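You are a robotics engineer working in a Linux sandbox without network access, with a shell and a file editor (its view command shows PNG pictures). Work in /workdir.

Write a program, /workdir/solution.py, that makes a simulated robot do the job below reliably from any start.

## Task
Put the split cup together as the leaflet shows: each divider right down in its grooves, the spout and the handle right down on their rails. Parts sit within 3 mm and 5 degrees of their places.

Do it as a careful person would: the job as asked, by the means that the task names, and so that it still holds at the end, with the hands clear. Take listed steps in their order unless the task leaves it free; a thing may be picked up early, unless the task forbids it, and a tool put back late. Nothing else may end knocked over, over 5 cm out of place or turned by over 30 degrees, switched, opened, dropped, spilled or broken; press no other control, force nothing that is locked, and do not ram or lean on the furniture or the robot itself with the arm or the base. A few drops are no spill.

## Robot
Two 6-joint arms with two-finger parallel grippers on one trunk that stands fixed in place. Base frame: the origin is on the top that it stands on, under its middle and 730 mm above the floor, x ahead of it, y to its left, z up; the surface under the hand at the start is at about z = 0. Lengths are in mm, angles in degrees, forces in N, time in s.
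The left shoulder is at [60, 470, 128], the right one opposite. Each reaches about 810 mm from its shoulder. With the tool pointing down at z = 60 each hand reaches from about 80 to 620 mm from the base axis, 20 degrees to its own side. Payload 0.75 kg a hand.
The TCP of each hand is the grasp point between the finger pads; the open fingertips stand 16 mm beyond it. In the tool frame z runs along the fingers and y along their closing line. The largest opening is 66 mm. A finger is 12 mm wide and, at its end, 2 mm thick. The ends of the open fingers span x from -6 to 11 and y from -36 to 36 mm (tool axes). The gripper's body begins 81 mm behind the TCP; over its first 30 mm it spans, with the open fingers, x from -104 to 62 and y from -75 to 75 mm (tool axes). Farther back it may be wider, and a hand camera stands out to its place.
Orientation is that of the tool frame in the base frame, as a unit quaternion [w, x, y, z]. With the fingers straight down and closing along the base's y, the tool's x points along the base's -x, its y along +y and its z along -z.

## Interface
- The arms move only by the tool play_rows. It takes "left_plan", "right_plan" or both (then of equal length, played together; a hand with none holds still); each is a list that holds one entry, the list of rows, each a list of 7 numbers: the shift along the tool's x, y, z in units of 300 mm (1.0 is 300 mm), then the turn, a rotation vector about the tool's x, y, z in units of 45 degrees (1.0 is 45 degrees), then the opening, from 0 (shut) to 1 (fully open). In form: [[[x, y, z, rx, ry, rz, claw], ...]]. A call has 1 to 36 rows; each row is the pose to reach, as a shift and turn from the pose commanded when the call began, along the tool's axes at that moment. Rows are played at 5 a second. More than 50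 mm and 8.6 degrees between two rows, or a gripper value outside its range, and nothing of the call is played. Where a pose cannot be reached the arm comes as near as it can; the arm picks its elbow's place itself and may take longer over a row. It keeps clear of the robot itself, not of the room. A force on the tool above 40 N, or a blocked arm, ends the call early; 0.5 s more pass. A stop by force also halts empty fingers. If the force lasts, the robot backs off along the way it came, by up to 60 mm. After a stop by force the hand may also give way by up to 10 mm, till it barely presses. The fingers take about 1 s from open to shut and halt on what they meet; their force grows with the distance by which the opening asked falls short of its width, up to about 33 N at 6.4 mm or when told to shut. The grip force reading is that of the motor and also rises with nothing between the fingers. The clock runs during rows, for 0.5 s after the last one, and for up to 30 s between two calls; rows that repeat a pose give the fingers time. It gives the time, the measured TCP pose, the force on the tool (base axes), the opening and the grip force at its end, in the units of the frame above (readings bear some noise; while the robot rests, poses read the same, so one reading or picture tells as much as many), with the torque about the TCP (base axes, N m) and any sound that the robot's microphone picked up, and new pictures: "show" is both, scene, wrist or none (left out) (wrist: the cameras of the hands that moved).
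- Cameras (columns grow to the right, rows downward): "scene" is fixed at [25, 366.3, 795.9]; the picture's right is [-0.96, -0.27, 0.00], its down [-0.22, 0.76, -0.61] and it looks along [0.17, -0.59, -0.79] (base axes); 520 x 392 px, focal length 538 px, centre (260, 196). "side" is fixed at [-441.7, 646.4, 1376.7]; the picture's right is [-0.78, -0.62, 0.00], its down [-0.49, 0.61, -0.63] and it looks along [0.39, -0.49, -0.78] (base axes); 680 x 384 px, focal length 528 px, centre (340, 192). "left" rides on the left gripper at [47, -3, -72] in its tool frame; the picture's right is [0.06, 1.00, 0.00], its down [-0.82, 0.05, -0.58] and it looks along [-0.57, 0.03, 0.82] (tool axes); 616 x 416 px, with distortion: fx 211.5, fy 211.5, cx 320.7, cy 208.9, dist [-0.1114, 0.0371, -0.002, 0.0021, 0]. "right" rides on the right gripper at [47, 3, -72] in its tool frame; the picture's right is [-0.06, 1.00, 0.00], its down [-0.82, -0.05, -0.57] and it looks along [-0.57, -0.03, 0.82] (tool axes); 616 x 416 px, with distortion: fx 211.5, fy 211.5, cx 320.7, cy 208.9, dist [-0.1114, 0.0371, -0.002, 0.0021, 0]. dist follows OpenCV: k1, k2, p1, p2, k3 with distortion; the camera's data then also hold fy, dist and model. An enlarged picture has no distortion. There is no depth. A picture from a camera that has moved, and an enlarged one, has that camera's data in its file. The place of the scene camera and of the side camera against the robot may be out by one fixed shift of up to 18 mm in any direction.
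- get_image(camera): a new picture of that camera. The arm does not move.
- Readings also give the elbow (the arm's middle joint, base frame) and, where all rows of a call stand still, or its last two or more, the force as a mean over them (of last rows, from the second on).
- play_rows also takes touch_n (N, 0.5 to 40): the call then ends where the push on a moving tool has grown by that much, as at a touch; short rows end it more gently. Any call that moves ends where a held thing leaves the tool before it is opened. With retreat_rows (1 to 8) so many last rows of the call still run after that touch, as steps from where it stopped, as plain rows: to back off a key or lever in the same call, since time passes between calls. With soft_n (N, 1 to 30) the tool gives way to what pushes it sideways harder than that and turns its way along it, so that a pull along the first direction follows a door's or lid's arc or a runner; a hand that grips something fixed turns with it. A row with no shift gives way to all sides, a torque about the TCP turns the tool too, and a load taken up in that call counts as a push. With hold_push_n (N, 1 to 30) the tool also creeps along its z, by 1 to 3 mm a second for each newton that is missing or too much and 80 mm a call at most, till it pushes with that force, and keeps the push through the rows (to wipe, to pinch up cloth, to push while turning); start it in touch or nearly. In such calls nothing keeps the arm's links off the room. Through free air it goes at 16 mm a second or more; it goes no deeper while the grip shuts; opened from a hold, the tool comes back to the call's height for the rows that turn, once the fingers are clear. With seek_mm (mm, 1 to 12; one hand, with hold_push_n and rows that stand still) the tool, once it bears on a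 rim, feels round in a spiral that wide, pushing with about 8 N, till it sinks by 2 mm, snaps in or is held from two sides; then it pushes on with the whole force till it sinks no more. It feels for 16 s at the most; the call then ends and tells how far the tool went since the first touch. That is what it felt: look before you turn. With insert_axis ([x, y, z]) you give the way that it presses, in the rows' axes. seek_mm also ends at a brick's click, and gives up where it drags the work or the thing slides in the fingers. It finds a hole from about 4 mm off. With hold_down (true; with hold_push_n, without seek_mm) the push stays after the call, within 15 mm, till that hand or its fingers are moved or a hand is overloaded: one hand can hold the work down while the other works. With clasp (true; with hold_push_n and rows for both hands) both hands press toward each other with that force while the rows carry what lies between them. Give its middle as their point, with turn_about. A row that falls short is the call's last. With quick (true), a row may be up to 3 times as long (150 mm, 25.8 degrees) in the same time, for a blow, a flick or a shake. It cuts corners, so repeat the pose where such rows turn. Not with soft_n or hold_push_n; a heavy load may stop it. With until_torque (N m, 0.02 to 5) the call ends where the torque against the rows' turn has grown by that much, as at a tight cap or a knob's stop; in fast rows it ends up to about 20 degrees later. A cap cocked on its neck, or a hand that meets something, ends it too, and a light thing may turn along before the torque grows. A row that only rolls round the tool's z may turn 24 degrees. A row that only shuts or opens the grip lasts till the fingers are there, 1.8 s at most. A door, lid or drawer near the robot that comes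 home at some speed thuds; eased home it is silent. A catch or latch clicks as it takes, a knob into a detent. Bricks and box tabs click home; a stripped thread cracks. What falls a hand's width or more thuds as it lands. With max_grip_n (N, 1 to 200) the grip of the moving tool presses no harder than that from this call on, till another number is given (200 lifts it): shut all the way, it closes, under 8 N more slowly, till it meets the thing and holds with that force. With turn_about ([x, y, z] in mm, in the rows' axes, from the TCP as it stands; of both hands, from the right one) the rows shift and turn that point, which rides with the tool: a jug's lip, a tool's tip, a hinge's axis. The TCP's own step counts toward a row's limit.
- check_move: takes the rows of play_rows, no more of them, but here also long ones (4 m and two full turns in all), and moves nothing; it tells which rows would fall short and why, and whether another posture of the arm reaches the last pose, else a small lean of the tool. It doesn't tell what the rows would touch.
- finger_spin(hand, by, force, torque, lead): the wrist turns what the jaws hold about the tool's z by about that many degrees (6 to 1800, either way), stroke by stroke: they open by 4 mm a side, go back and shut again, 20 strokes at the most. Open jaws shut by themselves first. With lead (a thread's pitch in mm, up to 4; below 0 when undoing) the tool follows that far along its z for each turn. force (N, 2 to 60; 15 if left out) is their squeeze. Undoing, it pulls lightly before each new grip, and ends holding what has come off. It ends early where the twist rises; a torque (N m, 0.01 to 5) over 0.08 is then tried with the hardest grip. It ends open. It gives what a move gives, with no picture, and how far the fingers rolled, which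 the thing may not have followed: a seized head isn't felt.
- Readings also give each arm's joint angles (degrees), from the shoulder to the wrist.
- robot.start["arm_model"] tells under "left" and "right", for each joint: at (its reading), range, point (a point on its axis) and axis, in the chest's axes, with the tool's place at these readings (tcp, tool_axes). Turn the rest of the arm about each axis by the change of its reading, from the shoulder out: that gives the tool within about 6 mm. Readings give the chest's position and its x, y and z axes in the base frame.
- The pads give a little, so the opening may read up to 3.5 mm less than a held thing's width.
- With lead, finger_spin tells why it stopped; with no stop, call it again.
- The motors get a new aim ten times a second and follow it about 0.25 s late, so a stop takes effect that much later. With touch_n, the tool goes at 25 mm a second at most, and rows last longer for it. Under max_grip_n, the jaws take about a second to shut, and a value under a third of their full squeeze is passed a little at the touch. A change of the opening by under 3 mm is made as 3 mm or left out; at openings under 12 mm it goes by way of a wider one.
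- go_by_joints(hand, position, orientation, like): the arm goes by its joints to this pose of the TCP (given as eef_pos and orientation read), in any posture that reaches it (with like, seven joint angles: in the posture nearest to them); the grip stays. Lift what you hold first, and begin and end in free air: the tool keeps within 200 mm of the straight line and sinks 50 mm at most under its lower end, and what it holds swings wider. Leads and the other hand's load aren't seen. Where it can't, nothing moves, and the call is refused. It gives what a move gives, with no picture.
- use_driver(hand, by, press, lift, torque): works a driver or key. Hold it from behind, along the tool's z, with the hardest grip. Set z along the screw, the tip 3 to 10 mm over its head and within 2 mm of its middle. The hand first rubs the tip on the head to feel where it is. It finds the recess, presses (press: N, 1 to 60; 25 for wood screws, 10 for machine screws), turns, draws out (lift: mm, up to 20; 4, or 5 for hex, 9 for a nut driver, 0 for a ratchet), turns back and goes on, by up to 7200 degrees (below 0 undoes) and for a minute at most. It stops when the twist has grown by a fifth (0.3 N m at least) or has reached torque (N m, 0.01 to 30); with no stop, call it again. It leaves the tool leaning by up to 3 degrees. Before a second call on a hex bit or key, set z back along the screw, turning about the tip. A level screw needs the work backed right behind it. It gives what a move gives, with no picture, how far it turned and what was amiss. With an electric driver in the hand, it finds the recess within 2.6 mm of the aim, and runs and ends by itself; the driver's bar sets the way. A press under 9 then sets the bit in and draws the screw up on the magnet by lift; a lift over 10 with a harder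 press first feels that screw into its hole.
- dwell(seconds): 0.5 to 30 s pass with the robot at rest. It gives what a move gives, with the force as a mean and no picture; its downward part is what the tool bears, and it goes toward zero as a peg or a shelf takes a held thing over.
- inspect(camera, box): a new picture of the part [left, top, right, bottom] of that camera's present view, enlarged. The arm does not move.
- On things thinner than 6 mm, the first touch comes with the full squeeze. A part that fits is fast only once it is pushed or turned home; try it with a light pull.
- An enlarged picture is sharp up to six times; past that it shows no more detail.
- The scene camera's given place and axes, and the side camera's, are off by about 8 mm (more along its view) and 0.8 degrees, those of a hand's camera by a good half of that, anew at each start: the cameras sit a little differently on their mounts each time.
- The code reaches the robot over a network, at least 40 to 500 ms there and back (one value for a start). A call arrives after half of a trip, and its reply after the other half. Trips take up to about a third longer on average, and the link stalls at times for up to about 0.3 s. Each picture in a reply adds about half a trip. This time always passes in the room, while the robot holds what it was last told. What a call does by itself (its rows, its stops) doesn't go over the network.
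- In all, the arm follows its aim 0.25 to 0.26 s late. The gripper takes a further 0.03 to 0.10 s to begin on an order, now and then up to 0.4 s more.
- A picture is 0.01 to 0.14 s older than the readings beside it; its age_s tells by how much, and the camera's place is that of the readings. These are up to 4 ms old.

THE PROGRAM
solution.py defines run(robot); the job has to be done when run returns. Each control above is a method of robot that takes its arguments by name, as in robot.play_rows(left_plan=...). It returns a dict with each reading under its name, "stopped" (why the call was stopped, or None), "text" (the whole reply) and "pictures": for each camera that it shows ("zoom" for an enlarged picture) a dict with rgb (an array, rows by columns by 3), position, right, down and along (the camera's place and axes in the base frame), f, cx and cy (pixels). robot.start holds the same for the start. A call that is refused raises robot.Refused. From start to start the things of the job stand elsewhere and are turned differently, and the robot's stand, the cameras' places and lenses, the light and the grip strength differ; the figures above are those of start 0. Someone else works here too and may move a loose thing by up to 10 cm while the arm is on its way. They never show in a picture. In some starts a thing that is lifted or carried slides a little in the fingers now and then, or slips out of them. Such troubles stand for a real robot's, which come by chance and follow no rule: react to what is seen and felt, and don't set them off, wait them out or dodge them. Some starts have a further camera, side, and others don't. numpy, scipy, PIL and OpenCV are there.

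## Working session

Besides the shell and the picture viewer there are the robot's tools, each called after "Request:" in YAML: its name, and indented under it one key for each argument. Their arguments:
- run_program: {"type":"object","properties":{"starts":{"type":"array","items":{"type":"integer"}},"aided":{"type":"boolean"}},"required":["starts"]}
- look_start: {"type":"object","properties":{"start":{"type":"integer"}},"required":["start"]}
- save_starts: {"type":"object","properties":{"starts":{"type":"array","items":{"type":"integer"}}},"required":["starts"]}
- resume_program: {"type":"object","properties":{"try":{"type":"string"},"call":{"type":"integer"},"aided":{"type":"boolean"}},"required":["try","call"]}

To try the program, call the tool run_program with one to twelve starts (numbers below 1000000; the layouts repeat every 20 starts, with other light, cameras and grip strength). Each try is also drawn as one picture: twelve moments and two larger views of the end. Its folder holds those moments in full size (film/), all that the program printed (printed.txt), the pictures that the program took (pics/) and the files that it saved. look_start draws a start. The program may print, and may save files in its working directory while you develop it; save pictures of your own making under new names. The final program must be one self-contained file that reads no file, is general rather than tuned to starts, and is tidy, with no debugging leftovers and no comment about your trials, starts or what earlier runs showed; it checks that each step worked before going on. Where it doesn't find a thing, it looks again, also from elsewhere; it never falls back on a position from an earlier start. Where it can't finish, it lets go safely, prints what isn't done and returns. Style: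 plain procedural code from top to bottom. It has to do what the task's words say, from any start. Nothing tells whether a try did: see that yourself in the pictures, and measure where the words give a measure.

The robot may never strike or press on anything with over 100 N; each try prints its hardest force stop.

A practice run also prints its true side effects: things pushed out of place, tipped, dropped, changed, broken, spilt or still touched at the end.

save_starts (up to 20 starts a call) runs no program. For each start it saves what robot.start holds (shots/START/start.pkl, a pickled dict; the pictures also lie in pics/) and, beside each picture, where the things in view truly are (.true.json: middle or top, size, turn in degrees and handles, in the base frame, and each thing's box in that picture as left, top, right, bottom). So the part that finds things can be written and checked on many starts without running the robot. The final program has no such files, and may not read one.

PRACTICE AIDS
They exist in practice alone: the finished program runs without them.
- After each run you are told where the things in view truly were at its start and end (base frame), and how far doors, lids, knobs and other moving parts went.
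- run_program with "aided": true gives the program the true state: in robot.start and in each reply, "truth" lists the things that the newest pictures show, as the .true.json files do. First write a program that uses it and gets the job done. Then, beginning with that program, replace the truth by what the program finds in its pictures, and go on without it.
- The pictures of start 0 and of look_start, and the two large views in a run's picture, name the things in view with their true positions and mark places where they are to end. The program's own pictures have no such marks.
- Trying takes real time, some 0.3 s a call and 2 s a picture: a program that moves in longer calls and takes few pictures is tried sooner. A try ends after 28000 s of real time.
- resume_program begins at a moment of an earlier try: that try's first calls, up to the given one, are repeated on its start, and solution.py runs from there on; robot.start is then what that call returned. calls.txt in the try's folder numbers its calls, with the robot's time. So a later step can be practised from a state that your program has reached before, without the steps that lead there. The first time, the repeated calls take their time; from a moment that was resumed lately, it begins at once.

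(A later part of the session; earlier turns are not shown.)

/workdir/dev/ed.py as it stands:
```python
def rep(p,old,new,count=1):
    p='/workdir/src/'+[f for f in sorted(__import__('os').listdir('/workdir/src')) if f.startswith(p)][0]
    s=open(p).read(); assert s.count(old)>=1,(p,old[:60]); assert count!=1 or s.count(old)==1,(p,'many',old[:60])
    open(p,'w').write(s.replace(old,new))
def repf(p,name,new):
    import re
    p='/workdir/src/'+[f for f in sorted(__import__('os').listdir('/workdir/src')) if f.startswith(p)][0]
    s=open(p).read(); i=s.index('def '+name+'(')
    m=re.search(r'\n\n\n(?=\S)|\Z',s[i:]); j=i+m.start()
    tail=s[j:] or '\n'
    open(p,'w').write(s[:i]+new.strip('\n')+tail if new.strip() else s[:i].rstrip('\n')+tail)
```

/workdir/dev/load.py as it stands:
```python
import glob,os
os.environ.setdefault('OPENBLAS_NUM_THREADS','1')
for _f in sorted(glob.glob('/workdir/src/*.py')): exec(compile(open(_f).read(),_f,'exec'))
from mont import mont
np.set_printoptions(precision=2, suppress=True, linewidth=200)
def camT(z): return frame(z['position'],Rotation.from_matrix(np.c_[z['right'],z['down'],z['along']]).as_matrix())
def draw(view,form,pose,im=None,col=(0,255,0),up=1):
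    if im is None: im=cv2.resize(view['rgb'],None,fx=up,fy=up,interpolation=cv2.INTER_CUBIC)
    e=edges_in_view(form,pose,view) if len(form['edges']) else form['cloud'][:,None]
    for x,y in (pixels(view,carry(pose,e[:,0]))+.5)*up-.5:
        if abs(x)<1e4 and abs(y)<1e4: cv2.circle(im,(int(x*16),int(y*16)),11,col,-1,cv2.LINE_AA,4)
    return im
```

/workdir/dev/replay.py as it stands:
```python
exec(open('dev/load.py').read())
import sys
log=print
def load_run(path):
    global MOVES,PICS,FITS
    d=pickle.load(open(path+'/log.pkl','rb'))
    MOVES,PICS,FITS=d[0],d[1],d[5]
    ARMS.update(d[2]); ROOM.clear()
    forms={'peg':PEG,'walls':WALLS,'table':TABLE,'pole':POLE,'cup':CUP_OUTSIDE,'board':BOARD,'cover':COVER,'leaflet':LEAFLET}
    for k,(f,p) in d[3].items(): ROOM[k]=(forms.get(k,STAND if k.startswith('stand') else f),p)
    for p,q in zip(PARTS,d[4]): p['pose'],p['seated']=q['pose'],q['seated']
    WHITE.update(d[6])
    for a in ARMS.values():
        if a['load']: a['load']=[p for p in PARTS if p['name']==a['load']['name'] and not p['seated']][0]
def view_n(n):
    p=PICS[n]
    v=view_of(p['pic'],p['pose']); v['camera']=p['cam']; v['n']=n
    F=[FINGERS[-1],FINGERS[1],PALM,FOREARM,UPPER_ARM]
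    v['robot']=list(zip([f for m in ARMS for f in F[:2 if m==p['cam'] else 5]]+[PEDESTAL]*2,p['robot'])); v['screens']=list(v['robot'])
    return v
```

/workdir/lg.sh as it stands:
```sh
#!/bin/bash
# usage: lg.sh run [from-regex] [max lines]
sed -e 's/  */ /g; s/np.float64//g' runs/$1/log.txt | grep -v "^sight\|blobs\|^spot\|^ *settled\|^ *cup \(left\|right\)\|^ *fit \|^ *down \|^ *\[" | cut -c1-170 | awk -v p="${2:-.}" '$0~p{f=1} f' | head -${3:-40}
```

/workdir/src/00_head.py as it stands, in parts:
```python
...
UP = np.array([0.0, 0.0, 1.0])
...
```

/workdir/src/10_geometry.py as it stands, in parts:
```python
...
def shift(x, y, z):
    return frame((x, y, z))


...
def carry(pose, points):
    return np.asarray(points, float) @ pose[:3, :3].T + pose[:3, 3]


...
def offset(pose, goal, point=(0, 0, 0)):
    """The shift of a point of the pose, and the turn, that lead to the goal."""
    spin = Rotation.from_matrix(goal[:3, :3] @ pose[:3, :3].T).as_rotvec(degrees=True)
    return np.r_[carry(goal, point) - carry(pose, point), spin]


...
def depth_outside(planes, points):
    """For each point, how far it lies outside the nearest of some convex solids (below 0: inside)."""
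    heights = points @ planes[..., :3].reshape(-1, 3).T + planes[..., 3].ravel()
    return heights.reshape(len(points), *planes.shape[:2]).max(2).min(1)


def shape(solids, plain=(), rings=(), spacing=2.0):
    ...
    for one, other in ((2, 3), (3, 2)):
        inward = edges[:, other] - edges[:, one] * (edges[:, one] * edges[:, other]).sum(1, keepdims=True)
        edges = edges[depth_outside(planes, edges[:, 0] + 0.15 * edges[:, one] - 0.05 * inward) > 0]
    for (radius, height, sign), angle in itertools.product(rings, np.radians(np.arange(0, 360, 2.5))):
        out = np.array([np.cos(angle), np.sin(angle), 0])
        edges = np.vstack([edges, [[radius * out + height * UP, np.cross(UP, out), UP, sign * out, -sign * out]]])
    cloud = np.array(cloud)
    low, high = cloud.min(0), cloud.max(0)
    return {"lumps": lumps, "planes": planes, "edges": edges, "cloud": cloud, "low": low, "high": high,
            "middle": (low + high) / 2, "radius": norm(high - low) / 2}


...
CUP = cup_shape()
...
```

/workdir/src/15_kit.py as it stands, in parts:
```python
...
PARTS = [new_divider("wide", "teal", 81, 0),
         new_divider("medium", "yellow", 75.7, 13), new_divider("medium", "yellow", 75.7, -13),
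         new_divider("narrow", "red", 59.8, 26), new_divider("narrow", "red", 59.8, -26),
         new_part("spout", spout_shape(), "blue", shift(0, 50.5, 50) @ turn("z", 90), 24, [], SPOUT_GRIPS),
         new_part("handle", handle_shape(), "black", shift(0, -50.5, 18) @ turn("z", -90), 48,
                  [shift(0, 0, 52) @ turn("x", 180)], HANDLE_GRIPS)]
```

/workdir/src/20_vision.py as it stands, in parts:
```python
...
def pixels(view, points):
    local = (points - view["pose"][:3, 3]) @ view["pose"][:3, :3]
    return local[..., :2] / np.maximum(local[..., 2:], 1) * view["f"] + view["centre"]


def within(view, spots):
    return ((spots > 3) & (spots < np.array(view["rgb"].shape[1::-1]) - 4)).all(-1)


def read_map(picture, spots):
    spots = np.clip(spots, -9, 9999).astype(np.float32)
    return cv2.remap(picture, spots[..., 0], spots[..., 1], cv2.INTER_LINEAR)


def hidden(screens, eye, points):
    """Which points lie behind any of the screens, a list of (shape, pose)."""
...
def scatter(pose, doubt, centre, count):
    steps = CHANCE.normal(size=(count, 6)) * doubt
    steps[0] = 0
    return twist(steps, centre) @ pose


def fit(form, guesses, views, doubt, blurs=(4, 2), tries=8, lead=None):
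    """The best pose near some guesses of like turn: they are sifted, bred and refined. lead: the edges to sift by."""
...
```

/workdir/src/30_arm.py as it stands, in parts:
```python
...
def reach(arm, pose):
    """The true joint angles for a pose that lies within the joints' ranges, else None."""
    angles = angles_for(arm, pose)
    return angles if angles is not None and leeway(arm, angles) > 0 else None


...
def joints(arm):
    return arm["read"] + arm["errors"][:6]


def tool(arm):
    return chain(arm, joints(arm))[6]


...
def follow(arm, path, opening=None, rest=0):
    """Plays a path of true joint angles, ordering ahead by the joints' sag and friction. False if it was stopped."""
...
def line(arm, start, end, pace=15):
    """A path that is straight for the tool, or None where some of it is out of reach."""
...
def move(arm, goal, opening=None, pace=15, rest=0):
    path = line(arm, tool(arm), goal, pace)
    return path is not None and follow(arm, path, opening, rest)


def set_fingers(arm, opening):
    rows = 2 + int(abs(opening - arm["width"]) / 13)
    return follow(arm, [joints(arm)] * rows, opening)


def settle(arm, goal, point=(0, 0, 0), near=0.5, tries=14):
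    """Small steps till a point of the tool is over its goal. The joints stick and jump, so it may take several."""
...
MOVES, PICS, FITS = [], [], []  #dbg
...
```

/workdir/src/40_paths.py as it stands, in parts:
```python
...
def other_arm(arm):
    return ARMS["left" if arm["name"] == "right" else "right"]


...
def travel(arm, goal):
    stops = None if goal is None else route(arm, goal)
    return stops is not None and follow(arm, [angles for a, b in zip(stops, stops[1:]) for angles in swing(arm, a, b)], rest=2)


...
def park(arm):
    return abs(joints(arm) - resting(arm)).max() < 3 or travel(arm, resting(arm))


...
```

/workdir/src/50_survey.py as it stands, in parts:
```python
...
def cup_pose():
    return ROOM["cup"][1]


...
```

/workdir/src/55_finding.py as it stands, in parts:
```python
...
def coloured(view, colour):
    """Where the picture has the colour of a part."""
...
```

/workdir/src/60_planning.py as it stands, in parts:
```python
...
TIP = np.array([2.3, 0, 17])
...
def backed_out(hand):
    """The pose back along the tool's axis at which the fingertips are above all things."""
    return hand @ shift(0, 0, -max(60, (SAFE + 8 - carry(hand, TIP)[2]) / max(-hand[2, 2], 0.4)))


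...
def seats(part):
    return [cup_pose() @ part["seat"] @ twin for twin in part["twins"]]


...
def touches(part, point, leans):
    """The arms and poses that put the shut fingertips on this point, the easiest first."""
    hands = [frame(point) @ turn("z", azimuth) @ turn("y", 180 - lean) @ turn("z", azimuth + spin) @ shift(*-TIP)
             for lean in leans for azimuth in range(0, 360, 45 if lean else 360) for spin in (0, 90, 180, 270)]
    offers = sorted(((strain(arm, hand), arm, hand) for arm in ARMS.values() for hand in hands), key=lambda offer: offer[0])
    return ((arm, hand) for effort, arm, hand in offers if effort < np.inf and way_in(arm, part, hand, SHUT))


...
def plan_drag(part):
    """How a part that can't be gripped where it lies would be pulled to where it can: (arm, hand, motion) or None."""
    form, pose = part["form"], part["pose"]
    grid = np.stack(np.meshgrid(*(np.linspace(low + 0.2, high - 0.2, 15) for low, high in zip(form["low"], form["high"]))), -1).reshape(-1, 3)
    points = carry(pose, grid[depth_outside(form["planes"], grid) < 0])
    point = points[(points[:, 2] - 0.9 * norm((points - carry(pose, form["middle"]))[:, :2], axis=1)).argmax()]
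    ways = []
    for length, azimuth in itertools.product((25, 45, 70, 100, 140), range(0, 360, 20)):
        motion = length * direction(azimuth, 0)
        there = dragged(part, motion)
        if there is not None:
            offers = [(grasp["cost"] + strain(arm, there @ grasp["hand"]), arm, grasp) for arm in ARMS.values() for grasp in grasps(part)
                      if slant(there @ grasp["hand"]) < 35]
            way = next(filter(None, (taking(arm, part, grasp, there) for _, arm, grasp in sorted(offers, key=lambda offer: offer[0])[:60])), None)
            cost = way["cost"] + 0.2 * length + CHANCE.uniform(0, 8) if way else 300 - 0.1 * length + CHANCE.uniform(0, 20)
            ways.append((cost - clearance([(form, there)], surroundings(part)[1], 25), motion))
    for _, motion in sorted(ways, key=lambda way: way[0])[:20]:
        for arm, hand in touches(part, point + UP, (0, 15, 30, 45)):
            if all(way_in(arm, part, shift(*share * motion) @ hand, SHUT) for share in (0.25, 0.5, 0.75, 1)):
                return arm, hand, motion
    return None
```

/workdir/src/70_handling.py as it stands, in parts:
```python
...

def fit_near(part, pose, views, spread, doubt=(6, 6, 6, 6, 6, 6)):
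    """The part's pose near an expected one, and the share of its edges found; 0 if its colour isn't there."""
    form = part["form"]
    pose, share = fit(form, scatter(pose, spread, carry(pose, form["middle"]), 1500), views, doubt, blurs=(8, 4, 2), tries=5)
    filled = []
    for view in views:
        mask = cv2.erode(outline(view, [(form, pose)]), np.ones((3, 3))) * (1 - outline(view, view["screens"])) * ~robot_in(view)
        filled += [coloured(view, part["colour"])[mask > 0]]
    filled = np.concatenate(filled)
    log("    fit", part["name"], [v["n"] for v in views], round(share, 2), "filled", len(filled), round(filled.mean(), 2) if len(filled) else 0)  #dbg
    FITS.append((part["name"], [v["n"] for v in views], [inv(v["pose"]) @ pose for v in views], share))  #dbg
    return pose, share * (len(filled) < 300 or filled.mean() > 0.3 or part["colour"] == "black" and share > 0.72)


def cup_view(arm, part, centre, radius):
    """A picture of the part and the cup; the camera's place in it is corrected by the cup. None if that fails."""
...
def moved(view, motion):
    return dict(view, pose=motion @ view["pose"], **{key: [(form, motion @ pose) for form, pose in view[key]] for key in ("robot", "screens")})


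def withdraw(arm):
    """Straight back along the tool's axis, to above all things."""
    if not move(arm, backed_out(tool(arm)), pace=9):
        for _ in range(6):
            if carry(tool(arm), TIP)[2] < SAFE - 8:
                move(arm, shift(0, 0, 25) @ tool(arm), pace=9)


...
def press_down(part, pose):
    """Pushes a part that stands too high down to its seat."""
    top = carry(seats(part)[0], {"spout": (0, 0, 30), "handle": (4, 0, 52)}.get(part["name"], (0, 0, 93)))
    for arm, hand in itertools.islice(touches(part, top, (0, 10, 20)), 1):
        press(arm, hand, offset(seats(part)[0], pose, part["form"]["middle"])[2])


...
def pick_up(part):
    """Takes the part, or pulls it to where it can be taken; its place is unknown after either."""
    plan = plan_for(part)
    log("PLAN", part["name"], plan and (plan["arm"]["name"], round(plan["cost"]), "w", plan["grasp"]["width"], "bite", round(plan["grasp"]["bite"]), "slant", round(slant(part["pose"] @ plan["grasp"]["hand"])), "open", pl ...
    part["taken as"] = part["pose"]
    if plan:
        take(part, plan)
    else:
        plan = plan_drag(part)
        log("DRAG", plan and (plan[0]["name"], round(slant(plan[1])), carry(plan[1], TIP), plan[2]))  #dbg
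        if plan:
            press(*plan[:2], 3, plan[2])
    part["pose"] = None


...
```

```bash
cd /workdir && ./lg.sh 014_start29 "t 2241.8" 400 | grep -v "^ *found\|not settled\|entered\|before grasp\|pressed\|hand over" | cut -c1-125 | head -60; echo ======; ./lg.sh 014_start5 "PLAN" 400 | grep  "^PLAN\|^INJ\|^DRAG\|STOP\|sits\|not \(wh\|me\)\|END\|REFU" | cut -c1-125 | head -60
```

```text
PLAN narrow divider None t 2241.8 cpu 284
DRAG ('left', 15, array([334.38, -29.07, 14.8 ]), array([76.6 , 64.28, 0. ]))
PLAN narrow divider None t 2297.3 cpu 288
DRAG ('left', 15, array([333.72, -27.97, 14.8 ]), array([-22.5 , 38.97, 0. ]))
PLAN narrow divider ('right', 314, 'w', (26.0), 'bite', 3, 'slant', 0, 'open', (44.0), 'meeting') t 2354.8 cpu 301
grasp miss [ 0.31 -0.93 -0.02 -0.45 -0.08 0.37] width 24.8 of 26.0 [0.5 0.1 5.4]
NEXT right {'cost': 200, 'opening': 21, 'letting go': 44} t 2418.0
in hand 0.85 [-3.2 2.26 -2.13 -3.03 -1.02 0.2 ]
grasp miss [ 0.42 0.51 1.7 -0.1 -0.11 0.19] width 1.8 of 3.0 [-0.7 5.9 -0.3]
NEXT left {'cost': 119, 'opening': 44, 'letting go': 21} t 2493.5
in hand 0.95 [ 0.3 -0.24 -1.08 -0.46 -0.21 0.35]
grasp miss [-0.66 0.12 0.62 0.16 -0.52 0.27] width 24.8 of 26.0 [-0.2 -4.2 0.4]
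NEXT right {'cost': 29, 'short': 1, 'opening': 44} t 2576.2
in hand 0.89 [ 2.41 0.17 -0.76 0.47 -0.05 0.16]
in hand 0.94 [-0.47 0.92 0.98 -0.02 0.16 0.07]
sits narrow divider 0.91 [0.09 0.68 0.06 0.14 0.01 0.03]
PLAN spout ('left', 229, 'w', (11.0), 'bite', 7, 'slant', 23, 'open', (29.0), 'meeting') t 2668.1 cpu 331
grasp miss [-0.54 0.21 2.65 0.05 -0.02 -0.06] width 9.8 of 11.0 [ 1.3 -1.1 0.5]
NEXT left {'cost': 145, 'opening': 43, 'letting go': 29} t 2722.4
in hand 0.96 [-1.64 2.74 -0.14 3.43 3.47 -0.2 ]
grasp miss [-0.38 0.58 0.24 0.21 -0.31 -0.01] width 24.2 of 25.0 [-2.5 -4. 1.5]
NEXT right {'cost': 54, 'short': 10, 'opening': 43} t 2786.7
INJECT 29 40 [-48.03 54.1 157.01]
nothing in the fingers 0.0
PLAN spout ('left', 156, 'w', (11.0), 'bite', 13, 'slant', 24, 'open', (22.0), 'meeting') t 2823.8 cpu 347
grasp miss [ 0.38 0.45 0.88 0.11 -0.3 0.08] width 9.8 of 11.0 [ 2.8 -5.1 0.2]
NEXT left {'cost': 96, 'opening': 55, 'letting go': 29} t 2890.7
in hand 0.93 [-0.15 1.14 0.34 0.46 0. -0.9 ]
grasp miss [-0.58 -0.19 -0.19 -0.21 -0.06 0.12] width 35.5 of 37.2 [ 0.8 2. -0.3]
NEXT right {'cost': 26, 'short': 1, 'opening': 55} t 2954.7
in hand 0.95 [ 1.36 0.6 0.82 -0.36 -0.42 -0.47]
in hand 0.88 [ 0.46 0.06 -0.13 -0.06 -0.01 -0.08]
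sits spout 0.95 [-0.07 -0.34 -0.15 -0.36 -0.05 -0.18]
PLAN handle ('right', 242, 'w', (45.4), 'bite', 12, 'slant', 12, 'open', (63.4), 'meeting') t 3032.3 cpu 364
grasp miss [-0.67 -0.25 -1.1 -0.06 0.25 -0.18] width 44.0 of 45.4 [-1.3 0.7 4.2]
NEXT right {'cost': 186, 'opening': 41, 'letting go': 63} t 3085.3
in hand 0.7 [ 1.13 2.32 -0.01 -0.19 0.24 -1.53]
grasp miss [ 0.18 0.6 0.7 -0.24 -0.25 -0.12] width 22.1 of 23.0 [2.1 0.7 3.9]
NEXT left {'cost': 126, 'short': 24, 'opening': 41} t 3141.6
INJECT 6 16 [-38.72 49.2 191.99]
nothing in the fingers 0.0
sits handle 0.0 [ 1.18 2.28 10.43 0.01 -1.36 -6.5 ]
sits handle 0 [0. 0. 0. 0. 0. 0.]
sits handle 0.0 [-0.32 3.26 0.61 27.87 -7.08 -0.91]
sits handle 0 [0. 0. 0. 0. 0. 0.]
PLAN handle ('right', 213, 'w', (52.0), 'bite', 15, 'slant', 6, 'open', (63.0), 'meeting') t 3344.5 cpu 425
grasp miss [ 1.68 1.42 0.89 0.43 -0.34 0.19] width 50.9 of 52.0 [ 1.3 3.9 -0.1]
NEXT right {'cost': 163, 'opening': 34, 'letting go': 63} t 3401.1
in hand 0.68 [-2.21 3.79 -2.88 0.59 0.3 -0.41]
grasp miss [ 0.68 0.11 1.4 0. -0.14 0.14] width 14.7 of 15.8 [ 1.5 -1.2 0.1]
NEXT left {'cost': 85, 'opening': 34, 'letting go': 34} t 3459.4
in hand 0.9 [-0.44 -1.29 0.4 0.09 -0.62 0.63]
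grasp miss [ 0.74 -0.01 0.78 0.2 -0.36 0.09] width 14.7 of 15.8 [-1.1 -1. 1.5]
NEXT right {'cost': 21, 'short': 1, 'opening': 34} t 3515.9
in hand 0.96 [ 0.39 -0.26 0.28 0.47 0.52 1.07]
in hand 0.96 [ 0.14 -0.79 -0.52 0.33 0.03 -0.34]
sits handle 0.89 [-0.3 -0.26 -0.85 1.51 0.22 -0.73]
END None []
======
PLAN wide divider ('right', 60, 'w', (3.0), 'bite', 13, 'slant', 10, 'open', (21.0), 'arm') t 139.2 cpu 35
INJECT 7 10 [ -4.46 32.53 167.23]
sits wide divider 0.36 [-0.24 -2.6 -0.3 -1.97 16.7 12.33]
sits wide divider 0.56 [ 16.5 -5.95 -12.36 -8.47 -0.02 4.74]
sits wide divider 0.25 [ 3.33 -6.17 -7.66 0.25 -16.33 16.2 ]
sits wide divider 0.42 [-22.19 -7.77 -6.7 0.82 -0.99 10.24]
PLAN wide divider ('right', 80, 'w', (3.0), 'bite', 13, 'slant', 37, 'open', (21.0), 'arm') t 237.2 cpu 61
sits wide divider 0.98 [-0.08 0.14 -0.16 0.25 -0.17 0.11]
PLAN medium divider ('left', 106, 'w', (3.0), 'bite', 13, 'slant', 10, 'open', (21.0), 'arm') t 389.5 cpu 69
INJECT 2 12 [ 95.32 193.68 165.85]
PLAN medium divider ('left', 106, 'w', (3.0), 'bite', 13, 'slant', 10, 'open', (21.0), 'arm') t 476.0 cpu 86
sits medium divider 0.95 [ 0.25 -0.19 -0. -0.03 -0.06 0.06]
PLAN medium divider ('right', 94, 'w', (3.0), 'bite', 10, 'slant', 0, 'open', (21.0), 'arm') t 557.3 cpu 95
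INJECT 2 10 [ 26.7 -192.57 166.27]
PLAN medium divider ('right', 312, 'w', (26.0), 'bite', 3, 'slant', 0, 'open', (44.0), 'meeting') t 617.1 cpu 117
sits medium divider 0.95 [-0.01 -0.5 0.1 -0.08 -0.04 -0.19]
PLAN narrow divider ('right', 93, 'w', (3.0), 'bite', 10, 'slant', 0, 'open', (21.0), 'arm') t 909.8 cpu 145
INJECT 1 10 [ -51.74 -130.34 164.83]
PLAN narrow divider ('right', 93, 'w', (3.0), 'bite', 10, 'slant', 0, 'open', (21.0), 'arm') t 993.7 cpu 161
sits narrow divider 0.94 [ 0.07 0.7 -0.14 0.03 0.09 0.38]
PLAN narrow divider ('left', 104, 'w', (3.0), 'bite', 10, 'slant', 10, 'open', (21.0), 'arm') t 1090.3 cpu 169
INJECT 1 12 [ 26.78 207.4 165.55]
PLAN narrow divider ('left', 103, 'w', (3.0), 'bite', 10, 'slant', 10, 'open', (21.0), 'arm') t 1165.2 cpu 183
sits narrow divider 0.97 [-0.37 0.08 0.06 0.02 0.22 0.21]
PLAN spout ('left', 60, 'w', (37.2), 'bite', 13, 'slant', 10, 'open', (55.2), 'arm') t 1295.0 cpu 194
INJECT 20 20 [ 0.86 58.41 137.06]
sits spout 0.0 [-13.76 -3.44 1.26 1.91 10.68 18.84]
sits spout 0 [0. 0. 0. 0. 0. 0.]
sits spout 0.0 [-9.43 7.39 6.9 42.79 12.59 0.61]
sits spout 0 [0. 0. 0. 0. 0. 0.]
PLAN spout ('left', 138, 'w', (10.0), 'bite', 11, 'slant', 0, 'open', (28.0), 'meeting') t 1409.2 cpu 215
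sits spout 0.93 [ 0.28 -0.01 -0.13 -0.53 -0.14 -0.2 ]
PLAN handle ('right', 55, 'w', (15.8), 'bite', 11, 'slant', 0, 'open', (33.8), 'arm') t 1570.0 cpu 228
INJECT 10 10 [ -0.82 -67.67 143.37]
sits handle 0.9 [-0.07 0.05 0.03 0.62 0.03 -0.25]
END None []
```

```bash
cd /workdir && python - <<'E'
exec(open('dev/ed.py').read())
rep('10','''    return {"lumps": lumps, "planes": planes, "edges": edges, "cloud": cloud, "low": low, "high": high,
            "middle": (low + high) / 2, "radius": norm(high - low) / 2}''','''    grid = np.stack(np.meshgrid(*np.linspace(low + 0.5, high - 0.5, 13).T), -1).reshape(-1, 3)
    return {"lumps": lumps, "planes": planes, "edges": edges, "cloud": cloud, "inside": grid[depth_outside(planes, grid) < -0.3],
            "low": low, "high": high, "middle": (low + high) / 2, "radius": norm(high - low) / 2}''')
rep('60','''    grid = np.stack(np.meshgrid(*(np.linspace(low + 0.2, high - 0.2, 15) for low, high in zip(form["low"], form["high"]))), -1).reshape(-1, 3)
    points = carry(pose, grid[depth_outside(form["planes"], grid) < 0])
''','''    points = carry(pose, form["inside"])
''')
repf('70','fit_near','''
def fit_near(part, pose, views, spread, doubt=(6, 6, 6, 6, 6, 6)):
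    """The part's pose near an expected one, and the share of its edges found; 0 if its colour isn't there."""
    form, filled = part["form"], []
    pose, share = fit(form, scatter(pose, spread, carry(pose, form["middle"]), 1500), views, doubt, blurs=(8, 4, 2), tries=5)
    points = carry(pose, form["inside"])
    for view in views:
        spots = pixels(view, points)
        shown = within(view, spots) & ~hidden(view["screens"], view["pose"][:3, 3], points)
        filled.extend(read_map(coloured(view, part["colour"]), spots[None])[0][shown])
    log("    fit", part["name"], [v["n"] for v in views], round(share, 2), "filled", len(filled), round(np.mean(filled), 2) if len(filled) else 0)  #dbg
    FITS.append((part["name"], [v["n"] for v in views], [inv(v["pose"]) @ pose for v in views], share))  #dbg
    least = 0.6 if part["colour"] != "black" else 0.3 if share < 0.72 else 0
    return pose, share * (len(filled) > 20 and np.mean(filled) >= least)
''')
repf('70','press','''
def press(arm, hand, high, firmly, motion=(0, 0, 0)):
    """Feels down with the shut fingertips, from so far above this pose, till the arm gives by firmly mm; then pulls sideways."""
    park(other_arm(arm))
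    set_fingers(arm, 0)
    pressed = shift(0, 0, high + 5) @ hand
    if travel(arm, reach(arm, backed_out(pressed))) and move(arm, pressed, pace=7):
        settle(arm, pressed, TIP, 1, 5)
        while offset(pressed, tool(arm), TIP)[2] < firmly and offset(pressed, hand, TIP)[2] < firmly + 8 and not arm["stopped"]:
            pressed = shift(0, 0, -2.5) @ pressed
            move(arm, pressed, pace=4, rest=1)
        log("  pressed", offset(tool(arm), hand, TIP), offset(pressed, tool(arm), TIP)[2], arm["force"])  #dbg
        if norm(motion) and not arm["stopped"]:
            follow(arm, line(arm, pressed, shift(*motion) @ pressed, 4) or [joints(arm)], rest=2)
            log("  pulled", offset(tool(arm), shift(*motion) @ hand, TIP), arm["force"])  #dbg
        move(arm, shift(0, 0, 8) @ tool(arm), pace=4)
    withdraw(arm)
''')
rep('70','''part["form"]["middle"])[2])
''','''part["form"]["middle"])[2], 8)
''')
rep('70','press(*plan[:2], 3, plan[2])','press(*plan[:2], 2, 4, plan[2])')
rep('60','touches(part, point + UP, (0, 15, 30, 45))','touches(part, point + 1.5 * UP, (0, 15, 30, 45))')
E
cat > t.py <<'E'
exec(open('dev/replay.py').read())
log=lambda *a:None
print([len(p['form']['inside']) for p in PARTS])
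for run in ('014_start29','014_start5','013_start8'):
  load_run('runs/'+run); out=[]; last=None
  seen=set(); order=[]
  for name,ns,poses,share in FITS:
    if name=='cup' or share<0.58: continue
    part=[p for p in PARTS if p['name']==name][0]; f=part['form']; filled=[]
    for n,p in zip(ns,poses):
        v=view_n(n); cp=[x for x in FITS if x[0]=='cup' and x[1]==[n]]
        if cp: v=moved(v,cup_pose()@inv(cp[0][2][0])@inv(v['pose']))
        pose=v['pose']@p; pts=carry(pose,f['inside']); mid=carry(pose,f['middle'])
        others=[]
        for t in PICS[n]['truth']:
            if 'divider' in t['name'] and abs(t['centre'][2]-62)<1.5:
                c=[x for x in PICS[n]['truth'] if x['name']=='split cup']
                if c:
                    q=min(PARTS[:5],key=lambda q:abs(q['seat'][0,3]-(t['centre'][0]-c[0]['centre'][0])))
                    if norm(carry(seats(q)[0],q['form']['middle'])-mid)>3 or q['name']!=name: others.append((q['form'],seats(q)[0]))
        sp=pixels(v,pts); sh=within(v,sp)&~hidden(v['robot']+others+[(CUP,cup_pose())],v['pose'][:3,3],pts)
        filled.extend(read_map(coloured(v,part['colour']),sp[None])[0][sh])
    m=np.mean(filled) if filled else 0
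    if m<0.85 or len(filled)<60: out.append(f"{name[:4]}{ns} s{share:.2f} n{len(filled)} f{m:.2f} {(mid-cup_pose()[:3,3]).round().astype(int)}")
  print(run,len(FITS)); print('\n'.join(out[:28]))
E
timeout 500 python t.py 2>&1 | cut -c1-100 | head -80
```

```text
[1781, 1833, 1833, 1833, 1833, 160, 811]
014_start29 171
medi[56] s0.91 n1833 f0.64 [ 96 209  46]
medi[57, 58] s0.62 n925 f0.00 [-21   0  44]
medi[57, 58] s0.65 n1210 f0.13 [-2 -2 53]
medi[57, 58] s0.69 n66 f0.05 [ 0  1 50]
medi[57, 58] s0.64 n1215 f0.13 [-2 -2 53]
medi[57, 58] s0.68 n68 f0.00 [ 0  0 50]
medi[57, 58] s0.69 n69 f0.04 [ 0  1 50]
medi[88, 89] s0.61 n1742 f0.00 [-6  6 56]
medi[88, 89] s0.61 n1746 f0.00 [-6  6 56]
medi[139] s0.92 n1816 f0.63 [  7  93 207]
narr[149, 150] s0.80 n804 f0.00 [19 -6 44]
narr[172, 173] s0.91 n887 f0.70 [26  0 50]
narr[172, 173] s0.91 n887 f0.70 [26  0 50]
narr[181, 182] s0.89 n3562 f0.75 [ -9 108 223]
narr[266] s0.93 n1820 f0.59 [ 17 108 173]
narr[272] s0.94 n1482 f0.75 [-26   0 132]
narr[273, 274] s0.91 n1024 f0.84 [-26   1  51]
narr[273, 274] s0.91 n1024 f0.84 [-26   1  51]
hand[296] s0.72 n811 f0.61 [176 -76   1]
hand[297, 298] s0.70 n1582 f0.41 [-66 100 216]
hand[299] s0.93 n773 f0.51 [-66  99 217]
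hand[340, 341] s0.68 n1505 f0.30 [ -4  94 213]
hand[342] s0.89 n778 f0.60 [ -2  93 214]
hand[343, 344] s0.90 n1520 f0.39 [ 13  93 158]
hand[345] s0.93 n808 f0.62 [ 12  93 159]
hand[346, 347] s0.96 n1256 f0.81 [  1 -67 145]
hand[348] s0.96 n563 f0.75 [  0 -69  96]
014_start5 141
wide[59] s0.99 n1774 f0.50 [  7  -1 100]
medi[84] s0.90 n1833 f0.75 [ 96 197  47]
medi[85] s0.94 n1722 f0.83 [ 12   1 166]
medi[86] s0.95 n1681 f0.63 [ 13   0 129]
medi[110] s0.97 n1798 f0.40 [-16  47 206]
medi[114, 115] s0.67 n1024 f0.53 [-15   2  54]
narr[135, 136] s0.94 n876 f0.82 [26  0 50]
narr[135, 136] s0.94 n876 f0.82 [26  0 50]
spou[173] s0.94 n154 f0.74 [-20  64 217]
hand[179, 180] s0.90 n1079 f0.64 [ -1 -67  44]
hand[179, 180] s0.90 n1079 f0.64 [ -1 -67  44]
hand[179, 180] s0.90 n1079 f0.64 [ -1 -67  44]
013_start8 77
wide[46, 47] s0.67 n45 f0.96 [ 0  4 51]
medi[51] s0.96 n1746 f0.82 [ 12   0 132]
medi[54] s0.87 n1833 f0.67 [ 93 211  47]
narr[66] s1.00 n1833 f0.67 [ 21 210  45]
narr[67, 68] s0.92 n3569 f0.84 [-25  -3 163]
narr[69] s0.89 n1799 f0.70 [-26   0 131]
narr[70, 71] s0.94 n969 f0.63 [-26   0  51]
narr[70, 71] s0.94 n969 f0.63 [-26   0  51]
hand[81, 82] s0.62 n1588 f0.40 [-53  94 219]
hand[83] s0.91 n784 f0.17 [-54  93 218]
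hand[84, 85] s0.58 n1588 f0.44 [-53  94 219]
hand[86, 87] s0.60 n1587 f0.38 [-53  95 219]
hand[88] s0.90 n779 f0.19 [-55  94 217]
hand[91, 92] s0.60 n1587 f0.49 [-52  95 217]
hand[93, 94] s0.61 n1588 f0.36 [-55  94 218]
hand[95] s0.90 n781 f0.17 [-55  91 217]
```

```bash
cd /workdir && ls && wc -l src/*
```

```text
build.py
cal.pkl
cup_par.txt
dev
lg.sh
lst.py
mont.py
pics
runs
shots
solution.py
src
src_old1
src_old2
start0
t.py
v
   20 src/00_head.py
  200 src/10_geometry.py
   40 src/15_kit.py
  139 src/20_vision.py
  208 src/30_arm.py
  131 src/40_paths.py
  120 src/50_survey.py
  267 src/55_finding.py
  267 src/60_planning.py
  411 src/70_handling.py
   58 src/90_run.py
 1861 total
```

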